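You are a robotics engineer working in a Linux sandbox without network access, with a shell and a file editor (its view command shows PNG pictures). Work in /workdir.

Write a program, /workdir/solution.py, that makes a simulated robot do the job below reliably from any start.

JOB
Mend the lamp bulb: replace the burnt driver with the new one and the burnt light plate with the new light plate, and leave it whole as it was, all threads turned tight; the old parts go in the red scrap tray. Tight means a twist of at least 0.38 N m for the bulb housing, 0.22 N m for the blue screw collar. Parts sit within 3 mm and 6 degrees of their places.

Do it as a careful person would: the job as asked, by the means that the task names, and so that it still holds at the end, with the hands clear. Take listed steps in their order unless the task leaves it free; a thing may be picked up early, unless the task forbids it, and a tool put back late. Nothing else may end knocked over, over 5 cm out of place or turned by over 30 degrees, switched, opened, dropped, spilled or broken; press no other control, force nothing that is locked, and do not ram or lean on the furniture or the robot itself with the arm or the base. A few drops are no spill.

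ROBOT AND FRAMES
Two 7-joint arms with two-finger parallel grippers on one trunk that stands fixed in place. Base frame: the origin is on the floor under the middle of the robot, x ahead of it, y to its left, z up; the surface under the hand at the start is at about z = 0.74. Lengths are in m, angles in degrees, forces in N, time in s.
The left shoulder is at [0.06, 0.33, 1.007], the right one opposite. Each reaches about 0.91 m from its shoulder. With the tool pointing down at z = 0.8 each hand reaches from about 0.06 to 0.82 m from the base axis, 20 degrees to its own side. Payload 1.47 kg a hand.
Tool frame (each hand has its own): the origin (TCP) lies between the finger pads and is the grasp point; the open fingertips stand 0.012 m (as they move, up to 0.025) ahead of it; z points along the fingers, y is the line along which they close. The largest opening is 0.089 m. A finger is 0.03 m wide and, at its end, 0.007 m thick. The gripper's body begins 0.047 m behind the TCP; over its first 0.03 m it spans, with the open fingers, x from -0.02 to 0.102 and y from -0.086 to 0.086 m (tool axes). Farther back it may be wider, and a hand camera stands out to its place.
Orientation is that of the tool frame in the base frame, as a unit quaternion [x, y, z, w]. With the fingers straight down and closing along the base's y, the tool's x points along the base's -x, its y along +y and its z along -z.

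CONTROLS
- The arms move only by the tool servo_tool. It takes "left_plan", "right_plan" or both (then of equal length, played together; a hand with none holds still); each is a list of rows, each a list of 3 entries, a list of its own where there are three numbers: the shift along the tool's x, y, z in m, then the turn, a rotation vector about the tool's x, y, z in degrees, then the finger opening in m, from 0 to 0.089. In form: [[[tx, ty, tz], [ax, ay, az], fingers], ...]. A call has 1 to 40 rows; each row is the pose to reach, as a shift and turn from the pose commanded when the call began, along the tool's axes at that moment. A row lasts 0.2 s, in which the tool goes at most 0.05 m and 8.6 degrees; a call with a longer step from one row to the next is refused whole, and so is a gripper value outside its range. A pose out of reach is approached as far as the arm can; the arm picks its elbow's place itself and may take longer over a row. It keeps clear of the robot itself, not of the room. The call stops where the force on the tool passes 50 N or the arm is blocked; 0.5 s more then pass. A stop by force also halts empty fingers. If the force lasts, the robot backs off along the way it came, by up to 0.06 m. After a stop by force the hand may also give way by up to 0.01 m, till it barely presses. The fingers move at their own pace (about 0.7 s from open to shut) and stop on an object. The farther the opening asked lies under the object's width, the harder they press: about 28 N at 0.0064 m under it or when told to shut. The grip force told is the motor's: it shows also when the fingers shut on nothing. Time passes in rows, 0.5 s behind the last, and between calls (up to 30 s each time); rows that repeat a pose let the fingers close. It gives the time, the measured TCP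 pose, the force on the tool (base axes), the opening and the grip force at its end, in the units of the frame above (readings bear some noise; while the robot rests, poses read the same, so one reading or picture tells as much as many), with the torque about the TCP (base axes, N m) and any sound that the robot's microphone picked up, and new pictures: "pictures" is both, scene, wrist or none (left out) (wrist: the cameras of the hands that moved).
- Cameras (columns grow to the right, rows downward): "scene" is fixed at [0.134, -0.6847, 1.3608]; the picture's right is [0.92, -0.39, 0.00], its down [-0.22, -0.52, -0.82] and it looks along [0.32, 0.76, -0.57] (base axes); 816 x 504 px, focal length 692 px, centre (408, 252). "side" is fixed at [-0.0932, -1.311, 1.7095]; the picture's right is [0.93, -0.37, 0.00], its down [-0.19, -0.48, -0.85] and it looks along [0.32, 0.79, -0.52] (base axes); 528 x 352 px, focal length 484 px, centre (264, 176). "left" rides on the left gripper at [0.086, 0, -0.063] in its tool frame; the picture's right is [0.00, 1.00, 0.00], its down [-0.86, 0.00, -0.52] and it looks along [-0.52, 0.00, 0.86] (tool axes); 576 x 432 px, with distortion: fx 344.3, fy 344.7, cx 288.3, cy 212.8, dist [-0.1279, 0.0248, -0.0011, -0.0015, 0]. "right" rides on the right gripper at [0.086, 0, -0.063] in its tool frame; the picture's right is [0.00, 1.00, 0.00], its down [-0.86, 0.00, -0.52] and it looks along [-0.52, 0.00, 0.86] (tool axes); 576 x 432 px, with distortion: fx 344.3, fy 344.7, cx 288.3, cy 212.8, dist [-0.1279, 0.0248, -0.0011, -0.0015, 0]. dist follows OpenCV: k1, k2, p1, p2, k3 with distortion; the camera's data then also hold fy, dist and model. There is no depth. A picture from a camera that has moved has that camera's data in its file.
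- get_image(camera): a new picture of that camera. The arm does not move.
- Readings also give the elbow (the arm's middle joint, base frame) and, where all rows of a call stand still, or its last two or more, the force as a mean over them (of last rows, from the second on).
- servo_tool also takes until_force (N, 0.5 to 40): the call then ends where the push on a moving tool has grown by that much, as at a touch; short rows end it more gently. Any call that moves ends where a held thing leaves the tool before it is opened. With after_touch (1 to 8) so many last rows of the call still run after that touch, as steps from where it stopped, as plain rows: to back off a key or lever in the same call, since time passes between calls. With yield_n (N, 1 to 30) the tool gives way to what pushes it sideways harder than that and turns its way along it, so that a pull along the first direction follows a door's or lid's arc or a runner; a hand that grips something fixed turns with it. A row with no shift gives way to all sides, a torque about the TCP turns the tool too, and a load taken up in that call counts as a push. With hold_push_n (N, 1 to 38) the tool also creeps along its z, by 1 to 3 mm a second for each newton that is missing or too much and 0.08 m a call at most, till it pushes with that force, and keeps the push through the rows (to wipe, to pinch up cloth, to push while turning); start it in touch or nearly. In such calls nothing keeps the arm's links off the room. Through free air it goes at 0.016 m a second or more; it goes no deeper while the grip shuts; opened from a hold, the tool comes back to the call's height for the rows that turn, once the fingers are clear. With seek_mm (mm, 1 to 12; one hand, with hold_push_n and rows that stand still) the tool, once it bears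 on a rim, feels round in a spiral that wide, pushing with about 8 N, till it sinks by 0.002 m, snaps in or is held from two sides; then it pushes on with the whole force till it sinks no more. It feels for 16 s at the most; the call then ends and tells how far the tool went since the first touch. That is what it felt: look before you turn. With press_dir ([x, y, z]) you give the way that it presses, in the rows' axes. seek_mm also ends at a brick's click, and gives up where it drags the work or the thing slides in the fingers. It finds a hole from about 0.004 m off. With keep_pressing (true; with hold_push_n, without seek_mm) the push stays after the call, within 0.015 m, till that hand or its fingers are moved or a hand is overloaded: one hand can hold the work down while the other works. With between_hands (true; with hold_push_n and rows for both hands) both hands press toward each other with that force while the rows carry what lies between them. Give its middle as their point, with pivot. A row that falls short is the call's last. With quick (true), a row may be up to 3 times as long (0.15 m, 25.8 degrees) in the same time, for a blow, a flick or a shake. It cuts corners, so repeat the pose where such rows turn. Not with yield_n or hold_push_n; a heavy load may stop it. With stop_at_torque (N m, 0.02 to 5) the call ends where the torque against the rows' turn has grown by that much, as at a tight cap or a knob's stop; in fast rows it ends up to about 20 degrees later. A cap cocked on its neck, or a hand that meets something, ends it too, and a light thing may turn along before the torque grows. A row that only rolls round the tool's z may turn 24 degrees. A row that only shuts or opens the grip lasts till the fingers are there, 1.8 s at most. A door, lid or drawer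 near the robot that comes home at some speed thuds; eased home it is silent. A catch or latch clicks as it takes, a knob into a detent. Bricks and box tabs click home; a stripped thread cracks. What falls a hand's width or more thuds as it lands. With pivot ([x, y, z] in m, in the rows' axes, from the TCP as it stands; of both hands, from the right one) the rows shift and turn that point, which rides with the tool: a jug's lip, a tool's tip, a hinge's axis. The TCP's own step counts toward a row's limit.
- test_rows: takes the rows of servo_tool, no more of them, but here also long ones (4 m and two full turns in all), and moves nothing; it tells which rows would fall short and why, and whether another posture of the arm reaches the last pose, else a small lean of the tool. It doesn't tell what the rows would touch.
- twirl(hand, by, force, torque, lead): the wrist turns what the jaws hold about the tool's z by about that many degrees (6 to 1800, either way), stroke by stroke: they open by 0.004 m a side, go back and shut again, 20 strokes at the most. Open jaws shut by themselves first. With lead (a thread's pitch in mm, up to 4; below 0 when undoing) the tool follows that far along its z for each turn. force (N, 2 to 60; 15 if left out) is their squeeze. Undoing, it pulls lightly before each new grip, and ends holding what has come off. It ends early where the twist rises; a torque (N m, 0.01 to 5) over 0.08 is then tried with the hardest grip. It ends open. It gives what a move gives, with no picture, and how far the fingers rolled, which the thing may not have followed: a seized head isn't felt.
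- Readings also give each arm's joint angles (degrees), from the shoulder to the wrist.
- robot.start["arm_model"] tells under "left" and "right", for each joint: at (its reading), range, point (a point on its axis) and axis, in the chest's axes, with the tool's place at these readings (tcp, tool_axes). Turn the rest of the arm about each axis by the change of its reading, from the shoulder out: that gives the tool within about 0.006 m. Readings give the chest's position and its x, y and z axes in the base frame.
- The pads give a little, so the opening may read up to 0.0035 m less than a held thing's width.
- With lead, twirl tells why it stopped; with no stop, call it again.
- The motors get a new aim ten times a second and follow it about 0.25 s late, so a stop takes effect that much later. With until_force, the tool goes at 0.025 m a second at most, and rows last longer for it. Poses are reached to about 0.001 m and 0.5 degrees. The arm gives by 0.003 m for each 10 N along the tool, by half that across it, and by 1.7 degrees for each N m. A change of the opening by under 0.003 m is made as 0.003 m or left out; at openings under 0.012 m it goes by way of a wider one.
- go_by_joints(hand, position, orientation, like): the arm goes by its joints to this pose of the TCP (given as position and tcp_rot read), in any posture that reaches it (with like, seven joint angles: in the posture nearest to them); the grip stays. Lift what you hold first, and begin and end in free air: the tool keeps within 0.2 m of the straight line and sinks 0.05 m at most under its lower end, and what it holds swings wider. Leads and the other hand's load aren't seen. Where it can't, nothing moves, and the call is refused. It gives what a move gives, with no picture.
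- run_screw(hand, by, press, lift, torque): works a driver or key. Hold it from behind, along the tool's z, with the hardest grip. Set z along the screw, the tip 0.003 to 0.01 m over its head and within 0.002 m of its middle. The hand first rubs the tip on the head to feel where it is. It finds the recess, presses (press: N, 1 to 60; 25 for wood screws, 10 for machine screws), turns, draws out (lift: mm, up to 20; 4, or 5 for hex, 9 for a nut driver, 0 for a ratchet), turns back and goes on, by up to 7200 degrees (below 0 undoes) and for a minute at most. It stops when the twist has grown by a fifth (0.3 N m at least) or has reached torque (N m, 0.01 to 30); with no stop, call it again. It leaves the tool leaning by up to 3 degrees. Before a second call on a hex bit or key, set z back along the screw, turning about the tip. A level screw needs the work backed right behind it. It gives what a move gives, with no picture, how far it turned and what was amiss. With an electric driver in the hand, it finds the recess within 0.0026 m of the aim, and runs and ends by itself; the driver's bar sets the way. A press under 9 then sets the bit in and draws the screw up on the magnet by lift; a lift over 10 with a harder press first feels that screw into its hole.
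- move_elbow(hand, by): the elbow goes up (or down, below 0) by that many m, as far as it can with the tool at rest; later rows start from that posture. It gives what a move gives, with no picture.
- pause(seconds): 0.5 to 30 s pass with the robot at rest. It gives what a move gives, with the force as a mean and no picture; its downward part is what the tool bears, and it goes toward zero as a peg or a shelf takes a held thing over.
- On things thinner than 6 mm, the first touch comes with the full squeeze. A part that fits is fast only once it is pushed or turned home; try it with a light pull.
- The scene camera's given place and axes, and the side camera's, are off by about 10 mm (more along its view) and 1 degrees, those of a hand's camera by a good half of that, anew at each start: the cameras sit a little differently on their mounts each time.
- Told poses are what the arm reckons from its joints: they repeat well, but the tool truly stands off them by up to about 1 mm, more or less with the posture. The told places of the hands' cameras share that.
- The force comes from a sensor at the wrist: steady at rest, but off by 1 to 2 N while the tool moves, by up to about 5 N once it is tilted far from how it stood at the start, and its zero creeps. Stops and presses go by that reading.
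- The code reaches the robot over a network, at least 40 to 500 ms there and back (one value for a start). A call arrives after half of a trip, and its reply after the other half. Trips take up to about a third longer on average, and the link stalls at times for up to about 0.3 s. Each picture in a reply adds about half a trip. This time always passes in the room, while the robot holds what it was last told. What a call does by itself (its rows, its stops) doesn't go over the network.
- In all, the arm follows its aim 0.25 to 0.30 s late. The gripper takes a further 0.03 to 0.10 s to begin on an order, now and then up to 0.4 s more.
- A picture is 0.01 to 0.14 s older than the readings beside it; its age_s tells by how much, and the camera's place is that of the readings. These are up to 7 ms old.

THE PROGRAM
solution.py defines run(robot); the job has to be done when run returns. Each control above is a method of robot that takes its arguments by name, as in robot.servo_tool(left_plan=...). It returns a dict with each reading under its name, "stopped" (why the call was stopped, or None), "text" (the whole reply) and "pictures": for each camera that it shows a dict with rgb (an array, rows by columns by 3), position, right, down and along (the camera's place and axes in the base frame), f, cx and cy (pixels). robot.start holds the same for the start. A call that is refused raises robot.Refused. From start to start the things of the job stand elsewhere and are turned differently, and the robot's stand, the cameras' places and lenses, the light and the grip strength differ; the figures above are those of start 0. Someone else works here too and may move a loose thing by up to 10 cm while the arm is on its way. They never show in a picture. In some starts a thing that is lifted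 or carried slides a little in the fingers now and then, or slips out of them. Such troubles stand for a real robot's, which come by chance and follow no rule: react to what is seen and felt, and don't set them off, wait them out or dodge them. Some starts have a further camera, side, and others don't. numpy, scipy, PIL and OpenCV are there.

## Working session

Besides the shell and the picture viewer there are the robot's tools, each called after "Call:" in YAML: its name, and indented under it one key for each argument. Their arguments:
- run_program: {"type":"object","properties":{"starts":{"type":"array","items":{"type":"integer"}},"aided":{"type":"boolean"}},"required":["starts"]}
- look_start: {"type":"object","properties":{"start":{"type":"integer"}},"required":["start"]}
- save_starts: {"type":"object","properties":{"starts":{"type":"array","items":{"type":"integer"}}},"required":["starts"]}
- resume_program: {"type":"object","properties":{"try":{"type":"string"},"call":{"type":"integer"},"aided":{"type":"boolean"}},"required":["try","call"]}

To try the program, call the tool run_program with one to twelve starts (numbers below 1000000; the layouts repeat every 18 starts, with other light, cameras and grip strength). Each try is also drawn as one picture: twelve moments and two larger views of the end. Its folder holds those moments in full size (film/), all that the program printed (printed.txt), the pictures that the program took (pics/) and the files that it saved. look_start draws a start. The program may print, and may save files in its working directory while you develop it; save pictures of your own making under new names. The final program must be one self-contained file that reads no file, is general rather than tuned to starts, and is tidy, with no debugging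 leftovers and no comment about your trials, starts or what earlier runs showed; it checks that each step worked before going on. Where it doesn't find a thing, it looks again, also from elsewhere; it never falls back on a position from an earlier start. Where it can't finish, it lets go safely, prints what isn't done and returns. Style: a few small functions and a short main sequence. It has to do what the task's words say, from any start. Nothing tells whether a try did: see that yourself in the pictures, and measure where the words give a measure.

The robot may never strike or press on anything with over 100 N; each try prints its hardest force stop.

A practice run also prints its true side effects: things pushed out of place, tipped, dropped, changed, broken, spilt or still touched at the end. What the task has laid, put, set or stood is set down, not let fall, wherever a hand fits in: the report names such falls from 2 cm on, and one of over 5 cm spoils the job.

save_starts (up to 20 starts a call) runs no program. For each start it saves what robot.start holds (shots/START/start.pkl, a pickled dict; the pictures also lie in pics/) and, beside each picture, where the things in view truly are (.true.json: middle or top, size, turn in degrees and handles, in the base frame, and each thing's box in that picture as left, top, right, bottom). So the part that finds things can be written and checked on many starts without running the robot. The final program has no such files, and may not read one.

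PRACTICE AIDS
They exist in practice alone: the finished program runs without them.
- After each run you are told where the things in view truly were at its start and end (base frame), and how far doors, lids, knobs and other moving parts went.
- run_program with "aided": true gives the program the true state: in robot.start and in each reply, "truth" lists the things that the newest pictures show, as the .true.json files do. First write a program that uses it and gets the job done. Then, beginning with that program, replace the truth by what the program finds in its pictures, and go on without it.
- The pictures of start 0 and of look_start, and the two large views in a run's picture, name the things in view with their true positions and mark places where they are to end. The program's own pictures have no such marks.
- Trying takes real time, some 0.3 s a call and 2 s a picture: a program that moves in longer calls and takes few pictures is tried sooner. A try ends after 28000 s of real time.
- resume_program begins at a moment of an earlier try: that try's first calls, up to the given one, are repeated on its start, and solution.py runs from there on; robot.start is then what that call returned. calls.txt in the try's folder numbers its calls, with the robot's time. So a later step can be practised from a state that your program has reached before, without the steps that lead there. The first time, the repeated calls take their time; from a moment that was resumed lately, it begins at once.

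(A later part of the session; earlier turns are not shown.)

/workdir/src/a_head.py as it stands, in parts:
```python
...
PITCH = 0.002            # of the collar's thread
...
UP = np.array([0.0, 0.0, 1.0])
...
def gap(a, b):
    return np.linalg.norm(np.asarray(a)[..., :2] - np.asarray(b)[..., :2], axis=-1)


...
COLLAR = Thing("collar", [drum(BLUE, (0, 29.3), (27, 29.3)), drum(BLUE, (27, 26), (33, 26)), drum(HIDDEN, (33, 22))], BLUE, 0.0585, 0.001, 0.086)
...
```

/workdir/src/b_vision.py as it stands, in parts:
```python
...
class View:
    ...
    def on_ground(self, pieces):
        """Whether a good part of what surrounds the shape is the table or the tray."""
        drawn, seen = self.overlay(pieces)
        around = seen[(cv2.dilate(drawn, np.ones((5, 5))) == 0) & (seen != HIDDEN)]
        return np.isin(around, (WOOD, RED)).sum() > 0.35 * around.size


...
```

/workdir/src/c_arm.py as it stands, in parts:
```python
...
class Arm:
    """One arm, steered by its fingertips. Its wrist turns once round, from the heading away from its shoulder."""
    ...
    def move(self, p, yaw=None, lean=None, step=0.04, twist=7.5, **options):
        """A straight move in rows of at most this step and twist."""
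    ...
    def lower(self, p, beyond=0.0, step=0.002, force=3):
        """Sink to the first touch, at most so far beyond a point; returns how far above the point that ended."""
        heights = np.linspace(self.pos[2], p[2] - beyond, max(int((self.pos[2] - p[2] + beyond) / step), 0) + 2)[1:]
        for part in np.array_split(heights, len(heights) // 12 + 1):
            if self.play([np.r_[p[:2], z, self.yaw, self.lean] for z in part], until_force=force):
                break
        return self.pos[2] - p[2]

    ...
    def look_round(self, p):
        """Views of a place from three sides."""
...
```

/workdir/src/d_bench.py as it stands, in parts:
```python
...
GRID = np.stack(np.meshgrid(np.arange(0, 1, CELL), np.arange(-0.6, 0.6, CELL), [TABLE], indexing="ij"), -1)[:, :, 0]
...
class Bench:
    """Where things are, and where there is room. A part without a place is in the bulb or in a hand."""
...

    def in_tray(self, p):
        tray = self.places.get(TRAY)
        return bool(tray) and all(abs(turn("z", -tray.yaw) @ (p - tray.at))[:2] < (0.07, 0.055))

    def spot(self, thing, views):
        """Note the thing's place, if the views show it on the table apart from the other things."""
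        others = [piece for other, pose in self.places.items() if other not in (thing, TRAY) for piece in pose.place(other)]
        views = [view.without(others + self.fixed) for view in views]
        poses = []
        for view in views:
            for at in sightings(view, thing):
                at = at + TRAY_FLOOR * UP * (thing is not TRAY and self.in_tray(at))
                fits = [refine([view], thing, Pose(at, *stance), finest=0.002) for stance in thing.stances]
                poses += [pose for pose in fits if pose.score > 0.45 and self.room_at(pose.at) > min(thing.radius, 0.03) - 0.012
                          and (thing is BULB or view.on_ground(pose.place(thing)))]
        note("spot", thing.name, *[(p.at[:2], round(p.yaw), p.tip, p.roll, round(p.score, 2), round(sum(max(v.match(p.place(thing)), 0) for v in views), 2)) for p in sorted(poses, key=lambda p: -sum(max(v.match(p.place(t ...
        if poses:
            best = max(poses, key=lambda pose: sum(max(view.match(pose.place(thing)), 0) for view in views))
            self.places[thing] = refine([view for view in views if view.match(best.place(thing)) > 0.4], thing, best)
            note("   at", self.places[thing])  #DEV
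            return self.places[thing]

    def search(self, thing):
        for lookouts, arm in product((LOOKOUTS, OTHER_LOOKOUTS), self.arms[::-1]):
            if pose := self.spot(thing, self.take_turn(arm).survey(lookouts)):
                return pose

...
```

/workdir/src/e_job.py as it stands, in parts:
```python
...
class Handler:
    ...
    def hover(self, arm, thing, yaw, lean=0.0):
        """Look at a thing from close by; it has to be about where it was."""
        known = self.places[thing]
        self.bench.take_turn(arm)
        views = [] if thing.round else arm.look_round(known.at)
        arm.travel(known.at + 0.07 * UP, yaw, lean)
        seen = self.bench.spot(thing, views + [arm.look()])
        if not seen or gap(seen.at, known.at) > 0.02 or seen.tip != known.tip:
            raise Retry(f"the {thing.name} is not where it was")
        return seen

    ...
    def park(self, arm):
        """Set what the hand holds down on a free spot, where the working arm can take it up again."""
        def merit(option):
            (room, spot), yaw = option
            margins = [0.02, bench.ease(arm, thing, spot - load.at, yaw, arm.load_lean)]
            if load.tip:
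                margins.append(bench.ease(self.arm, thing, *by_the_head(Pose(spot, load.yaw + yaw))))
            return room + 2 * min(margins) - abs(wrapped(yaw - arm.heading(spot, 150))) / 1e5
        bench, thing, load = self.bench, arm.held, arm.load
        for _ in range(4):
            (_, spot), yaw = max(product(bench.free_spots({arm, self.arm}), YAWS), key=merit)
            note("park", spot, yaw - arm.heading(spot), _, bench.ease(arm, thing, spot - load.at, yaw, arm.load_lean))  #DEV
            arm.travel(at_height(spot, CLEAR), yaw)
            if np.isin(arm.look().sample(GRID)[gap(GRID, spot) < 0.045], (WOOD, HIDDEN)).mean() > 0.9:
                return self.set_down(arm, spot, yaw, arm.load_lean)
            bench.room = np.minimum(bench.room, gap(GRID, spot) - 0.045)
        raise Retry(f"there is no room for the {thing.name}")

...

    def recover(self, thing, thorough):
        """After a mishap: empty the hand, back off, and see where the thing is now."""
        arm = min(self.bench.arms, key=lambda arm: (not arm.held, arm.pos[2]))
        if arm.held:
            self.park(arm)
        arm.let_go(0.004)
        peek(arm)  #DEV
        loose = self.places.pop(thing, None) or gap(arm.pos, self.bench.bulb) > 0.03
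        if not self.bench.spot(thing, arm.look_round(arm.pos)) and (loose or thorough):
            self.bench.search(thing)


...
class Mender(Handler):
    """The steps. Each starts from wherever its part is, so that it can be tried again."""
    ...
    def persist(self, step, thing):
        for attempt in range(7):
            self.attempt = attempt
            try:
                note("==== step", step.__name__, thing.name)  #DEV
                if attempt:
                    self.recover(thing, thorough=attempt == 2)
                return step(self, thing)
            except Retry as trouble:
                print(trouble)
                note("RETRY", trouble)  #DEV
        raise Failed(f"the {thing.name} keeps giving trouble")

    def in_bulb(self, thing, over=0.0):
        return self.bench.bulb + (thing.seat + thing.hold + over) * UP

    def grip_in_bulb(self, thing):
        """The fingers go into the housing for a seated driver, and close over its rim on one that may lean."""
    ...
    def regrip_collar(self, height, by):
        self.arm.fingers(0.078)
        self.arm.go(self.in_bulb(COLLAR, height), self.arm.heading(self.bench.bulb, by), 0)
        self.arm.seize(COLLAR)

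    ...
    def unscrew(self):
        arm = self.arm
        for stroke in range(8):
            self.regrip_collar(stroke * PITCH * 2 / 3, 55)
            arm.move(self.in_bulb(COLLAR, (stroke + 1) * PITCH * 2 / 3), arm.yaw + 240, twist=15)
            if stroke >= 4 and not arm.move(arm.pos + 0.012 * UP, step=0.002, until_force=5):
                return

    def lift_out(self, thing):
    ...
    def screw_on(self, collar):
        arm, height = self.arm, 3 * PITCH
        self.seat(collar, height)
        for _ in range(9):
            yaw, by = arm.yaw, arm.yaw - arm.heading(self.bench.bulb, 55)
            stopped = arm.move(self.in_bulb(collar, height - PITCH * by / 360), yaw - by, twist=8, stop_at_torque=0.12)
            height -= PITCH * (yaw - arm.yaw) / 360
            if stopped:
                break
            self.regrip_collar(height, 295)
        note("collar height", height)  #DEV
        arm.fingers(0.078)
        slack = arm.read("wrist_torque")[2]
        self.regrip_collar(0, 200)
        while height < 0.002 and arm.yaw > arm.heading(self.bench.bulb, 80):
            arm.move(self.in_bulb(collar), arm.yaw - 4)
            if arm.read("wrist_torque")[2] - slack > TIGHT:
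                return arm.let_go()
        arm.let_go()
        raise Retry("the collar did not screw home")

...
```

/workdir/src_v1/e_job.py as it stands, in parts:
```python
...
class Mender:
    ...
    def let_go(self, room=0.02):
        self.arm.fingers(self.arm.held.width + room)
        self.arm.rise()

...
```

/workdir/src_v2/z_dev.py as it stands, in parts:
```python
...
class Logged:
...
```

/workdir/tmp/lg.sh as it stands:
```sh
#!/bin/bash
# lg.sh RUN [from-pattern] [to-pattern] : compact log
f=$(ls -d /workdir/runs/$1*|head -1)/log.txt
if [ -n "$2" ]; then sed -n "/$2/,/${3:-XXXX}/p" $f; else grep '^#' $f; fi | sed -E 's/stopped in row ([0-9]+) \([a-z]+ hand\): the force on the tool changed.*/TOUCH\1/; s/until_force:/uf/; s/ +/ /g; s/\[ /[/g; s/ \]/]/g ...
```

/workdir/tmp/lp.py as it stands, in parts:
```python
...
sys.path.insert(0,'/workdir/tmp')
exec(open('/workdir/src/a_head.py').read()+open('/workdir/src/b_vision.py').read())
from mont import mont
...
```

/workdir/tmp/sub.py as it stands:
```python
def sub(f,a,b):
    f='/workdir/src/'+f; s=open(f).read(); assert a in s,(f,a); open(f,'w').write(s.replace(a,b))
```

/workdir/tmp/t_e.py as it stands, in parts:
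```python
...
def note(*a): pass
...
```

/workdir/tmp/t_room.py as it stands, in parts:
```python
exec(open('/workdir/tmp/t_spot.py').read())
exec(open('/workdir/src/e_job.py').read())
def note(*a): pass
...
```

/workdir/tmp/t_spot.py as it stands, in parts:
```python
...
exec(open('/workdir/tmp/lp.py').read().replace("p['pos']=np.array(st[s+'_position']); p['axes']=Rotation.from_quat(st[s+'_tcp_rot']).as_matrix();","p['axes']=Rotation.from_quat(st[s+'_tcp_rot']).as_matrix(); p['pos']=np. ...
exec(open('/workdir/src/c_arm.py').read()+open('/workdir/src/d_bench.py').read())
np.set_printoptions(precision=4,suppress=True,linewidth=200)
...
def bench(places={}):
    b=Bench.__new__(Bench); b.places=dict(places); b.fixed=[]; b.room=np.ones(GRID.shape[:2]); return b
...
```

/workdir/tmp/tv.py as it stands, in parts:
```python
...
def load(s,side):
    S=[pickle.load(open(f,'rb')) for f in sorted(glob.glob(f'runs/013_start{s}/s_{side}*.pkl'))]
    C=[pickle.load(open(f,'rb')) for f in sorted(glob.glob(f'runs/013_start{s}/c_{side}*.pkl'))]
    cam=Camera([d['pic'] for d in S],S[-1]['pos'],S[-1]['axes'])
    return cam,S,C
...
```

```bash
cd /workdir/tmp; python3 - <<'E'
import pickle,numpy as np,collections
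R=pickle.load(open('cands.pkl','rb'))
for n in sorted({r[2] for r in R}):
    for tr in (True,False):
        X=np.array([r[4:7] for r in R if r[2]==n and r[3]==tr and r[9]])
        if not len(X): continue
        f=lambda x:' '.join('%.3f'%v for v in np.percentile(x,[2,10,50,90,100]))
        print('%-18s %-5s n%4d score %s | room %s | ground %s'%(n,tr,len(X),f(X[:,0]),f(X[:,1]),f(X[:,2])))
print()
for room,g in ((-.001,.35),(.008,.35),(.012,.35),(.012,.5),(.012,.6),(.012,.7),(.02,.6)):
    c=collections.Counter((r[2],r[3]) for r in {(r[0],r[1],r[2],r[3],round(r[7],1)):r for r in R if r[5]>room and r[6]>g}.values())
    print(room,g,[(n[:9],c[n,True],c[n,False]) for n in sorted({r[2] for r in R})])
E
```

```text
blue screw collar  True  n 163 score 0.632 0.690 0.825 0.899 0.956 | room 0.096 0.097 0.125 0.168 0.180 | ground 0.889 0.945 0.982 0.996 1.000
blue screw collar  False n  11 score 0.492 0.531 0.631 0.724 0.732 | room 0.107 0.111 0.119 0.134 0.135 | ground 0.856 0.906 0.965 0.991 1.000
burnt driver       True  n  40 score 0.465 0.486 0.550 0.638 0.698 | room 0.072 0.079 0.150 0.180 0.185 | ground 0.956 0.959 0.987 1.000 1.000
burnt driver       False n 452 score 0.459 0.500 0.653 0.785 0.918 | room -0.063 -0.041 -0.015 0.010 0.195 | ground 0.000 0.000 0.160 0.858 1.000
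burnt light plate  True  n 107 score 0.539 0.893 0.991 1.000 1.000 | room 0.090 0.125 0.160 0.177 0.180 | ground 0.964 0.998 1.000 1.000 1.000
burnt light plate  False n 143 score 0.461 0.483 0.694 0.944 1.000 | room -0.040 -0.030 0.010 0.035 0.152 | ground 0.000 0.000 0.564 0.991 1.000
cooling cup        True  n  78 score 0.584 0.925 0.967 0.981 0.990 | room 0.085 0.095 0.100 0.110 0.170 | ground 0.908 0.980 1.000 1.000 1.000
cooling cup        False n 230 score 0.459 0.502 0.640 0.827 0.954 | room -0.045 -0.030 -0.005 0.015 0.206 | ground 0.000 0.020 0.443 0.800 1.000
new driver         True  n 135 score 0.525 0.615 0.713 0.875 0.919 | room 0.028 0.051 0.065 0.093 0.225 | ground 0.744 0.897 0.996 1.000 1.000
new driver         False n   4 score 0.498 0.506 0.532 0.614 0.649 | room 0.060 0.060 0.060 0.078 0.085 | ground 0.714 0.775 0.963 0.979 0.981
new light plate    True  n 124 score 0.562 0.869 0.903 0.934 0.953 | room 0.055 0.056 0.075 0.115 0.135 | ground 0.976 0.994 1.000 1.000 1.000
new light plate    False n 206 score 0.463 0.506 0.606 0.758 0.883 | room -0.046 -0.030 -0.015 0.005 0.202 | ground 0.000 0.007 0.386 0.759 1.000
white diffuser     True  n 186 score 0.645 0.898 0.944 0.962 0.978 | room 0.085 0.090 0.101 0.105 0.120 | ground 0.883 0.975 1.000 1.000 1.000
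white diffuser     False n 262 score 0.453 0.475 0.671 0.808 0.917 | room -0.046 -0.035 -0.020 0.010 0.115 | ground 0.000 0.086 0.338 0.768 1.000

-0.001 0.35 [('blue scre', 163, 11), ('burnt dri', 30, 150), ('burnt lig', 107, 72), ('cooling c', 78, 91), ('new drive', 147, 4), ('new light', 124, 14), ('white dif', 186, 33)]
0.008 0.35 [('blue scre', 163, 11), ('burnt dri', 30, 103), ('burnt lig', 107, 63), ('cooling c', 78, 59), ('new drive', 147, 4), ('new light', 124, 9), ('white dif', 186, 24)]
0.012 0.35 [('blue scre', 163, 11), ('burnt dri', 30, 65), ('burnt lig', 107, 45), ('cooling c', 78, 28), ('new drive', 147, 4), ('new light', 124, 5), ('white dif', 186, 18)]
0.012 0.5 [('blue scre', 163, 11), ('burnt dri', 30, 51), ('burnt lig', 107, 42), ('cooling c', 78, 19), ('new drive', 147, 4), ('new light', 124, 3), ('white dif', 184, 15)]
0.012 0.6 [('blue scre', 163, 11), ('burnt dri', 30, 40), ('burnt lig', 107, 36), ('cooling c', 78, 15), ('new drive', 147, 4), ('new light', 124, 2), ('white dif', 184, 14)]
0.012 0.7 [('blue scre', 163, 11), ('burnt dri', 30, 34), ('burnt lig', 107, 26), ('cooling c', 78, 12), ('new drive', 146, 3), ('new light', 124, 1), ('white dif', 183, 11)]
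0.02 0.6 [('blue scre', 163, 11), ('burnt dri', 30, 23), ('burnt lig', 107, 22), ('cooling c', 78, 7), ('new drive', 147, 4), ('new light', 124, 2), ('white dif', 184, 10)]
```

```bash
cd /workdir; python3 - <<'E'
import sys; sys.path.insert(0,'tmp')
from sub import sub
sub('b_vision.py','> 0.35 * around.size','> 0.6 * around.size')
sub('b_vision.py','Whether a good part of what surrounds','Whether most of what surrounds')
sub('d_bench.py','min(thing.radius, 0.03) - 0.012','min(thing.radius, 0.02)')
sub('d_bench.py','''    def in_tray(self, p):''','''    def avoid(self, p, radius):
        self.room = np.minimum(self.room, gap(GRID, p) - radius)

    def in_tray(self, p):''')
f='e_job.py'
sub(f,'''            bench.room = np.minimum(bench.room, gap(GRID, spot) - 0.045)
''','''            bench.avoid(spot, 0.045)
''')
sub(f,'''        if not seen or gap(seen.at, known.at) > 0.02 or seen.tip != known.tip:
''','''        if not seen or gap(seen.at, known.at) > 0.11:
            self.bench.avoid(known.at, 0.005)
        if not seen or gap(seen.at, known.at) > 0.02 or seen.tip != known.tip:
''')
sub(f,'''    def recover(self, thing, thorough):
        """After a mishap: empty the hand, back off, and see where the thing is now."""''','''    def recover(self, thing, in_doubt):
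        """After a mishap: empty the hand, back off, and look for the thing unless it should be in the bulb."""''')
sub(f,'''        loose = self.places.pop(thing, None) or gap(arm.pos, self.bench.bulb) > 0.03
        if not self.bench.spot(thing, arm.look_round(arm.pos)) and (loose or thorough):
            self.bench.search(thing)
''','''        if self.places.pop(thing, None) or gap(arm.pos, self.bench.bulb) > 0.03 or in_doubt:
            self.bench.spot(thing, arm.look_round(arm.pos)) or self.bench.search(thing)
''')
sub(f,'''thorough=attempt == 2''','''in_doubt=attempt % 3 == 2''')
sub(f,'range(7)','range(9)')
E
cat > tmp/x_c.py <<'E'
def run(robot):
    robot = Logged(robot)
    arm = Arm(robot, "left"); b = np.array([.545, -.08, .74])
    m = Mender.__new__(Mender); m.arm = arm; m.attempt = 1
    m.bench = Bench.__new__(Bench); m.bench.bulb = b; m.bench.arms = [arm]; m.bench.base_yaw = 0
    m.grip_in_bulb(COLLAR)
    note("pull", arm.move(arm.pos + 0.012 * UP, step=0.002, until_force=5))
    robot.get_image(camera="scene")
    arm.lower(m.in_bulb(COLLAR))
    m.regrip_collar(0, 55)
    for k in range(10):
        arm.move(m.in_bulb(COLLAR), arm.yaw + 4)
    arm.let_go()
E
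python3 build.py dev tmp/x_c.py
```

```text
dev 981 lines
```

Call:
resume_program:
  try: "020_start45"
  call: 91
  aided: true

```text
start 45: the program ran to its end; ended at 189 s after 24 calls; force stops 0; side effects: none; picture: runs/021_start45/film.png
truly, at the start (base frame, m): new driver middle [0.516, 0.019, 0.765], turned 122.0 degrees; new light plate middle [0.416, -0.13, 0.747], turned -22.0 degrees; bulb housing middle [0.545, -0.08, 0.798], turned -90.0 degrees; blue screw collar middle [0.545, -0.08, 0.842], turned -90.0 degrees; white diffuser middle [0.545, -0.08, 0.877], turned -90.0 degrees; bulb scrap top [0.521, 0.152, 0.744], turned -114.0 degrees; red scrap tray middle [0.521, 0.152, 0.754], turned -114.0 degrees
truly, at the end (base frame, m): new driver middle [0.516, 0.019, 0.765], turned 122.0 degrees; new light plate middle [0.416, -0.13, 0.747], turned -22.0 degrees; bulb housing middle [0.545, -0.08, 0.798], turned -90.0 degrees; blue screw collar middle [0.545, -0.08, 0.848], turned 119.0 degrees; white diffuser middle [0.4, -0.02, 0.764], turned -75.0 degrees; burnt light plate middle [0.545, -0.079, 0.854], turned -76.0 degrees; bulb scrap top [0.521, 0.152, 0.744], turned -114.0 degrees; red scrap tray middle [0.521, 0.152, 0.754], turned -114.0 degrees; leaflet middle [0.832, -0.015, 0.873], turned -99.0 degrees
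```

```bash
cd /workdir; W=150 tmp/lg.sh 021_start45 "^1 " | grep -v "T new\|T white\|T red\|T leaf"
```

```text
1 L t161 n2 [.5451 -.0797 .9298] y-105.4 l.1 F[-.1,.1,.0] T[.0,-.02,-.01] o.0889 g0 
2 L t163 n6 [.5449 -.0796 .9306] y-196.8 l-.1 F[.3,.1,.3] T[.01,.02,-.01] o.0889 g0 
3 L t165 n5 [.5449 -.0798 .9303] y-269.8 l.0 F[-.3,.3,.0] T[-.03,-.06,.0] o.0889 g0 
4 L t166 n3 [.5446 -.0798 .887] y-269.9 l.0 F[.0,.2,.3] T[-.01,-.02,.0] o.0889 g0 
5 L t168 n9 [.5446 -.0799 .8512] y-269.9 l.0 F[.1,.2,.1] T[-.01,.0,-.01] o.0889 g0 uf4
6 L t170 n2 [.5449 -.08 .8517] y-269.9 l.0 F[.9,.2,.5] T[.0,-.01,-.01] o.0587 g26 
7 L t171 n7 [.5447 -.08 .8517] y-269.9 l.0 F[-.1,-.1,.1] T[.04,-.02,.0] o.0587 g26 uf5 TOUCH3
# pull TOUCH3
8 image scene
 T burnt light plate c[.545,-.079,.854] yaw -76.0 tilt 0 z[.847,.861]
9 L t172 n1 [.545 -.0803 .8521] y-269.9 l-.2 F[.0,.3,.0] T[-.02,.0,.0] o.0587 g26 uf3
 T blue screw collar c[.545,-.08,.849] yaw 80.0 tilt 1 z[.832,.866]
10 L t173 n2 [.545 -.0803 .8523] y-269.9 l-.2 F[.0,.2,.0] T[.0,-.01,-.01] o.0781 g0 
 T blue screw collar c[.545,-.08,.848] yaw 80.0 tilt 0 z[.832,.865]
11 L t175 n5 [.5453 -.0799 .8522] y14.8 l.3 F[.0,-.4,.1] T[.08,-.01,.0] o.0781 g0 
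12 L t176 n2 [.5453 -.0798 .8522] y14.9 l.3 F[.4,-.1,.4] T[.03,.04,.0] o.0587 g28 
 T blue screw collar c[.545,-.08,.849] yaw 80.0 tilt 1 z[.832,.866]
13 L t177 n2 [.545 -.08 .8522] y18.8 l.1 F[.1,-.1,.2] T[.03,-.02,-.01] o.0587 g28 
 T blue screw collar c[.545,-.08,.849] yaw 84.0 tilt 1 z[.832,.866]
14 L t178 n2 [.5451 -.0801 .8523] y22.5 l.1 F[.2,.4,.2] T[-.04,-.04,-.02] o.0587 g28 
 T blue screw collar c[.545,-.08,.849] yaw 87.0 tilt 1 z[.832,.866]
15 L t179 n2 [.5451 -.08 .8522] y26.7 l.1 F[.0,-.1,.1] T[.04,-.01,-.02] o.0587 g27 
 T blue screw collar c[.545,-.08,.849] yaw 92.0 tilt 1 z[.832,.866]
16 L t180 n2 [.5452 -.0799 .8522] y30.7 l.0 F[.0,.1,.0] T[-.01,.0,.0] o.0587 g28 
 T blue screw collar c[.545,-.08,.849] yaw 96.0 tilt 1 z[.832,.866]
17 L t181 n2 [.5454 -.0801 .8522] y34.6 l.1 F[-.1,.9,2.5] T[-.01,-.05,.0] o.0587 g28 
 T blue screw collar c[.545,-.08,.849] yaw 100.0 tilt 1 z[.832,.865]
18 L t182 n2 [.5454 -.0801 .8521] y38.9 l.1 F[-.2,.7,2.9] T[.02,-.03,-.01] o.0587 g28 
 T blue screw collar c[.545,-.08,.849] yaw 104.0 tilt 1 z[.832,.865]
19 L t183 n2 [.545 -.08 .8522] y42.9 l.2 F[1.3,.5,2.8] T[.07,-.08,-.01] o.0587 g28 
 T blue screw collar c[.545,-.08,.849] yaw 108.0 tilt 1 z[.831,.866]
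20 L t184 n2 [.545 -.0799 .8523] y46.8 l-.2 F[1.5,.8,2.8] T[.05,-.09,.0] o.0587 g28 
 T blue screw collar c[.545,-.08,.849] yaw 112.0 tilt 1 z[.832,.866]
21 L t185 n2 [.5451 -.0801 .8522] y50.6 l.4 F[.6,1.1,3.0] T[.01,-.12,-.01] o.0587 g28 
 T blue screw collar c[.545,-.08,.849] yaw 116.0 tilt 1 z[.831,.866]
22 L t186 n2 [.5449 -.08 .8522] y54.8 l.1 F[1.7,1.6,2.7] T[.05,-.13,-.02] o.0587 g28 
 T blue screw collar c[.545,-.08,.849] yaw 120.0 tilt 1 z[.832,.866]
23 L t187 n2 [.5452 -.0799 .851] y54.8 l-.4 F[.1,.0,.1] T[.01,.0,.0] o.0889 g0 
 T blue screw collar c[.545,-.08,.848] yaw 119.0 tilt 0 z[.832,.865]
24 L t189 n3 [.5443 -.0801 .9301] y54.8 l-.2 F[.3,.3,.0] T[-.02,.05,.01] o.0889 g0 
```

```bash
cd /workdir; python3 - <<'E'
import sys; sys.path.insert(0,'tmp')
from sub import sub
sub('e_job.py','''        for stroke in range(8):
            self.regrip_collar(stroke * PITCH * 2 / 3, 55)
            arm.move(self.in_bulb(COLLAR, (stroke + 1) * PITCH * 2 / 3), arm.yaw + 240, twist=15)
            if stroke >= 4 and not arm.move(arm.pos + 0.012 * UP, step=0.002, until_force=5):
                return
''','''        for stroke in range(8):
            if (stroke >= 5 or self.attempt) and not arm.move(arm.pos + 0.012 * UP, step=0.002, until_force=5):
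                return
            self.regrip_collar(stroke * PITCH * 2 / 3, 55)
            arm.move(self.in_bulb(COLLAR, (stroke + 1) * PITCH * 2 / 3), arm.yaw + 240, twist=15)
''')
E
for s in 36 38 40 41 43 44 47; do echo "== $s: $(grep -h '^# put in\|^# after seek\|^# top\|^# bulb\|^# RETRY' runs/020_start$s/log.txt | sed -E 's/# //; s/Pose.*float64\((....).*/\1/; s/\[.*//; s/put in //; s/0\./\./g' | tr '\n' ' ')"; done; grep -h -A4 "seek_mm" runs/020_*/log.txt | grep -v "T [a-z]" | grep -A3 "seek_mm.*\]$" | sed -E 's/ +/ /g; s/([^0-9])0\./\1./g; s/ j\[[^]]*\]//; s/, /,/g' | cut -c1-120 | head -30; W=160 tmp/lg.sh 020_start40 "step put_in cooling" "step put_in new light" | grep "^#\|T cool" | grep -v " at Pose" | head -50
```

```text
== 36: bulb .94 RETRY the new driver slipped out of the fingers  new driver -.0001  top new driver .0002  cooling cup .0004  top cooling cup .0000  RETRY the fingers did not close on the new light plate  new light plate -.0001  top new light plate -.0003  collar -.0004  diffuser .0005  top diffuser .0010  bulb .94 
== 38: bulb .95 RETRY the cooling cup slipped out of the fingers  new driver .0005  top new driver .0004  cooling cup .0009  top cooling cup .0004  new light plate .0000  top new light plate .0002  collar .0010  diffuser .0009  top diffuser .0014  bulb .94 
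== 40: bulb .94 new driver .0005  top new driver .0001  RETRY the fingers did not close on the cooling cup  RETRY the cooling cup slipped out of the fingers  cooling cup .0042  after seek -.0007  top cooling cup .0037  RETRY the cooling cup does not lie on its seat  cooling cup .0007  top cooling cup -.0001  new light plate .0003  top new light plate -.0004  collar .0006  diffuser -.0001  top diffuser .0012  bulb .95 
== 41: bulb .95 new driver .0003  top new driver .0000  cooling cup .0008  top cooling cup .0004  RETRY the new light plate slipped out of the fingers  new light plate -.0003  top new light plate -.0002  collar -.0001  RETRY the diffuser is not where it was  diffuser .0000  top diffuser .0010  bulb .95 
== 43: bulb .95 new driver .0100  after seek .0003  top new driver .0001  cooling cup .0041  after seek -.0002  top cooling cup .0003  new light plate .0007  top new light plate -.0002  collar -.0004  RETRY the diffuser slipped out of the fingers  diffuser .0002  top diffuser .0000  bulb .95 
== 44: bulb .95 RETRY the diffuser slipped out of the fingers  new driver .0168  after seek .0013  top new driver .0017  cooling cup .0035  after seek .0020  RETRY the cooling cup did not go in  cooling cup .0044  after seek .0006  top cooling cup .0021  new light plate .0009  top new light plate .0018  collar .0026  after seek .0009  diffuser .0036  after seek .0008  top diffuser .0030  bulb .94 
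== 47: bulb .95 RETRY the new driver slipped out of the fingers  new driver .0005  top new driver .0004  cooling cup .0006  top cooling cup .0009  new light plate .0000  top new light plate .0008  collar .0002  diffuser .0003  top diffuser .0017  bulb .95 
311 L t556 n2 [.6453 .0692 .8748] y-203.2 l-.2 F[1.2,5.3,6.2] T[-.03,.05,-.03] o.0589 g27 hold_push_n:6 seek_mm:5 the le
--
349 L t628 n2 [.6543 .08 .8757] y-202.8 l-.2 F[1.3,-1.0,4.8] T[-.04,.08,-.01] o.0583 g25 hold_push_n:6 seek_mm:5 the lef
# after seek .0177 [.0094 .0089 .1107] 
--
384 L t696 n2 [.6458 .0687 .8755] y-204.3 l-.3 F[3.1,6.3,5.0] T[.14,.03,-.06] o.0576 g25 hold_push_n:6 seek_mm:5 the lef
--
423 L t761 n2 [.6426 .07 .8756] y-204.2 l-1.1 F[.9,.0,-.1] T[-.06,.01,.0] o.0589 g26 hold_push_n:6 seek_mm:5 the left to
# after seek .0176 [-.0019 -.0011 .1106] 
--
458 L t831 n2 [.6433 .0707 .8755] y-204.6 l-.3 F[-1.7,2.0,7.3] T[-.05,.12,-.02] o.0589 g28 hold_push_n:6 seek_mm:5 the l
459 L t832 n2 [.6433 .0708 .8755] y-204.6 l-.2 F[-.8,.4,6.7] T[-.04,.11,.0] o.0589 g28 
--
193 R t380 n2 [ .544 -.0816 .8533] y-89.4 l-.5 F[.5,.0,1.1] T[-.1,-.01,.0] o.0140 g24 hold_push_n:6 seek_mm:5 the right 
--
324 L t589 n2 [.5955 .0197 .8589] y-210.9 l.4 F[8.2,-3.3,.0] T[-.01,.11,.04] o.0588 g26 hold_push_n:6 seek_mm:5 the left
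325 L t590 n2 [.5956 .0196 .8589] y-210.9 l.7 F[2.3,-.3,1.7] T[-.05,.07,.03] o.0588 g26 
# after seek .0009 [ .0006 -.0009 .0939] 
326 L t594 n17 [.5954 .0199 .8579] y24.7 l1.3 F[5.5,-1.0,2.3] T[.11,.14,.05] o.0588 g27 stop_at_torque:.1200
# ==== step put_in cooling cup @06:48
# pick cooling cup (.0300 30 0) 
# spot cooling cup ([.4781 -.1592] 0 0 0 .9800 .9800) 
 T cooling cup c[.528,-.11,.751] yaw -79.0 tilt 0 z[.74,.763]
 T cooling cup c[.529,-.11,.751] yaw -79.0 tilt 0 z[.74,.763]
 T cooling cup c[.526,-.111,.751] yaw -85.0 tilt 0 z[.74,.763]
# RETRY the fingers did not close on the cooling cup 
# ==== step put_in cooling cup @06:49
# spot cooling cup ([.5259 -.1101] 0 0 0 .9500 2.2400) ([.528 -.1129] 0 0 0 .9300 2.0600) ([.5178 -.1038] 0 0 0 .6100 1.8400) 
# pick cooling cup (.0060 45 0) 
# spot cooling cup ([.5244 -.111] 0 0 0 .9800 .9800) ([.3939 .0316] 0 0 0 .8300 .8300) ([.3928 -.0547] 0 0 0 .7900 .7900) 
 T cooling cup c[.526,-.112,.752] yaw -85.0 tilt 0 z[.74,.763]
 T cooling cup c[.526,-.112,.751] yaw -85.0 tilt 0 z[.74,.763]
 T cooling cup c[.525,-.111,.752] yaw -85.0 tilt 0 z[.74,.763]
# offset [.0001 -.0001 .0003] 
 T cooling cup c[.541,-.124,.751] yaw -92.0 tilt 0 z[.74,.763]
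# DROP cooling cup [.5238 -.1112 .8978] 
# RETRY the cooling cup slipped out of the fingers 
# ==== step put_in cooling cup @06:51
# spot cooling cup ([.5407 -.123] 0 0 0 .9500 1.8100) ([.5409 -.1283] 0 0 0 .9400 1.7300) ([1.0742 -.3402] 0 0 0 .8100 .8100) 
# pick cooling cup (.0165 60 0) 
# spot cooling cup ([.5391 -.1236] 0 0 0 .9700 .9700) 
 T cooling cup c[.54,-.125,.752] yaw -92.0 tilt 0 z[.74,.763]
 T cooling cup c[.54,-.125,.751] yaw -92.0 tilt 0 z[.74,.763]
 T cooling cup c[.539,-.124,.752] yaw -93.0 tilt 0 z[.74,.763]
# offset [.0005 .0002 -.0002] 
 T cooling cup c[.539,-.125,.914] yaw -93.0 tilt 0 z[.902,.925]
 T cooling cup c[.646,.07,.913] yaw 3.0 tilt 0 z[.902,.925]
 T cooling cup c[.645,.069,.871] yaw 3.0 tilt 0 z[.859,.883]
 T cooling cup c[.646,.07,.853] yaw 3.0 tilt 0 z[.841,.865]
 T cooling cup c[.646,.069,.846] yaw 3.0 tilt 1 z[.834,.857]
# put in cooling cup .0042 [.0008 -.0004 .0982] 
 T cooling cup c[.645,.07,.843] yaw 1.0 tilt 10 z[.826,.86]
# after seek -.0007 [.0009 . .0933] 
 T cooling cup c[.646,.07,.844] yaw 1.0 tilt 8 z[.828,.859]
# top cooling cup .0037 
# RETRY the cooling cup does not lie on its seat 
# ==== step put_in cooling cup @06:54
 T cooling cup c[.645,.07,.843] yaw 1.0 tilt 10 z[.826,.86]
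# spot cooling cup 
 T cooling cup c[.645,.07,.843] yaw 1.0 tilt 10 z[.827,.86]
 T cooling cup c[.645,.071,.866] yaw 1.0 tilt 10 z[.85,.883]
 T cooling cup c[.645,.071,.913] yaw 1.0 tilt 9 z[.897,.93]
# park [.48 -.16 .74] 154.3987 .0565 .0300 
 T cooling cup c[.48,-.158,.913] yaw 15.0 tilt 9 z[.897,.93]
 T cooling cup c[.481,-.158,.913] yaw 15.0 tilt 9 z[.897,.93]
 T cooling cup c[.48,-.159,.789] yaw 15.0 tilt 9 z[.772,.805]
 T cooling cup c[.481,-.159,.767] yaw 16.0 tilt 10 z[.751,.784]
 T cooling cup c[.48,-.159,.755] yaw 16.0 tilt 9 z[.739,.771]
# set down cooling cup .0014 
```

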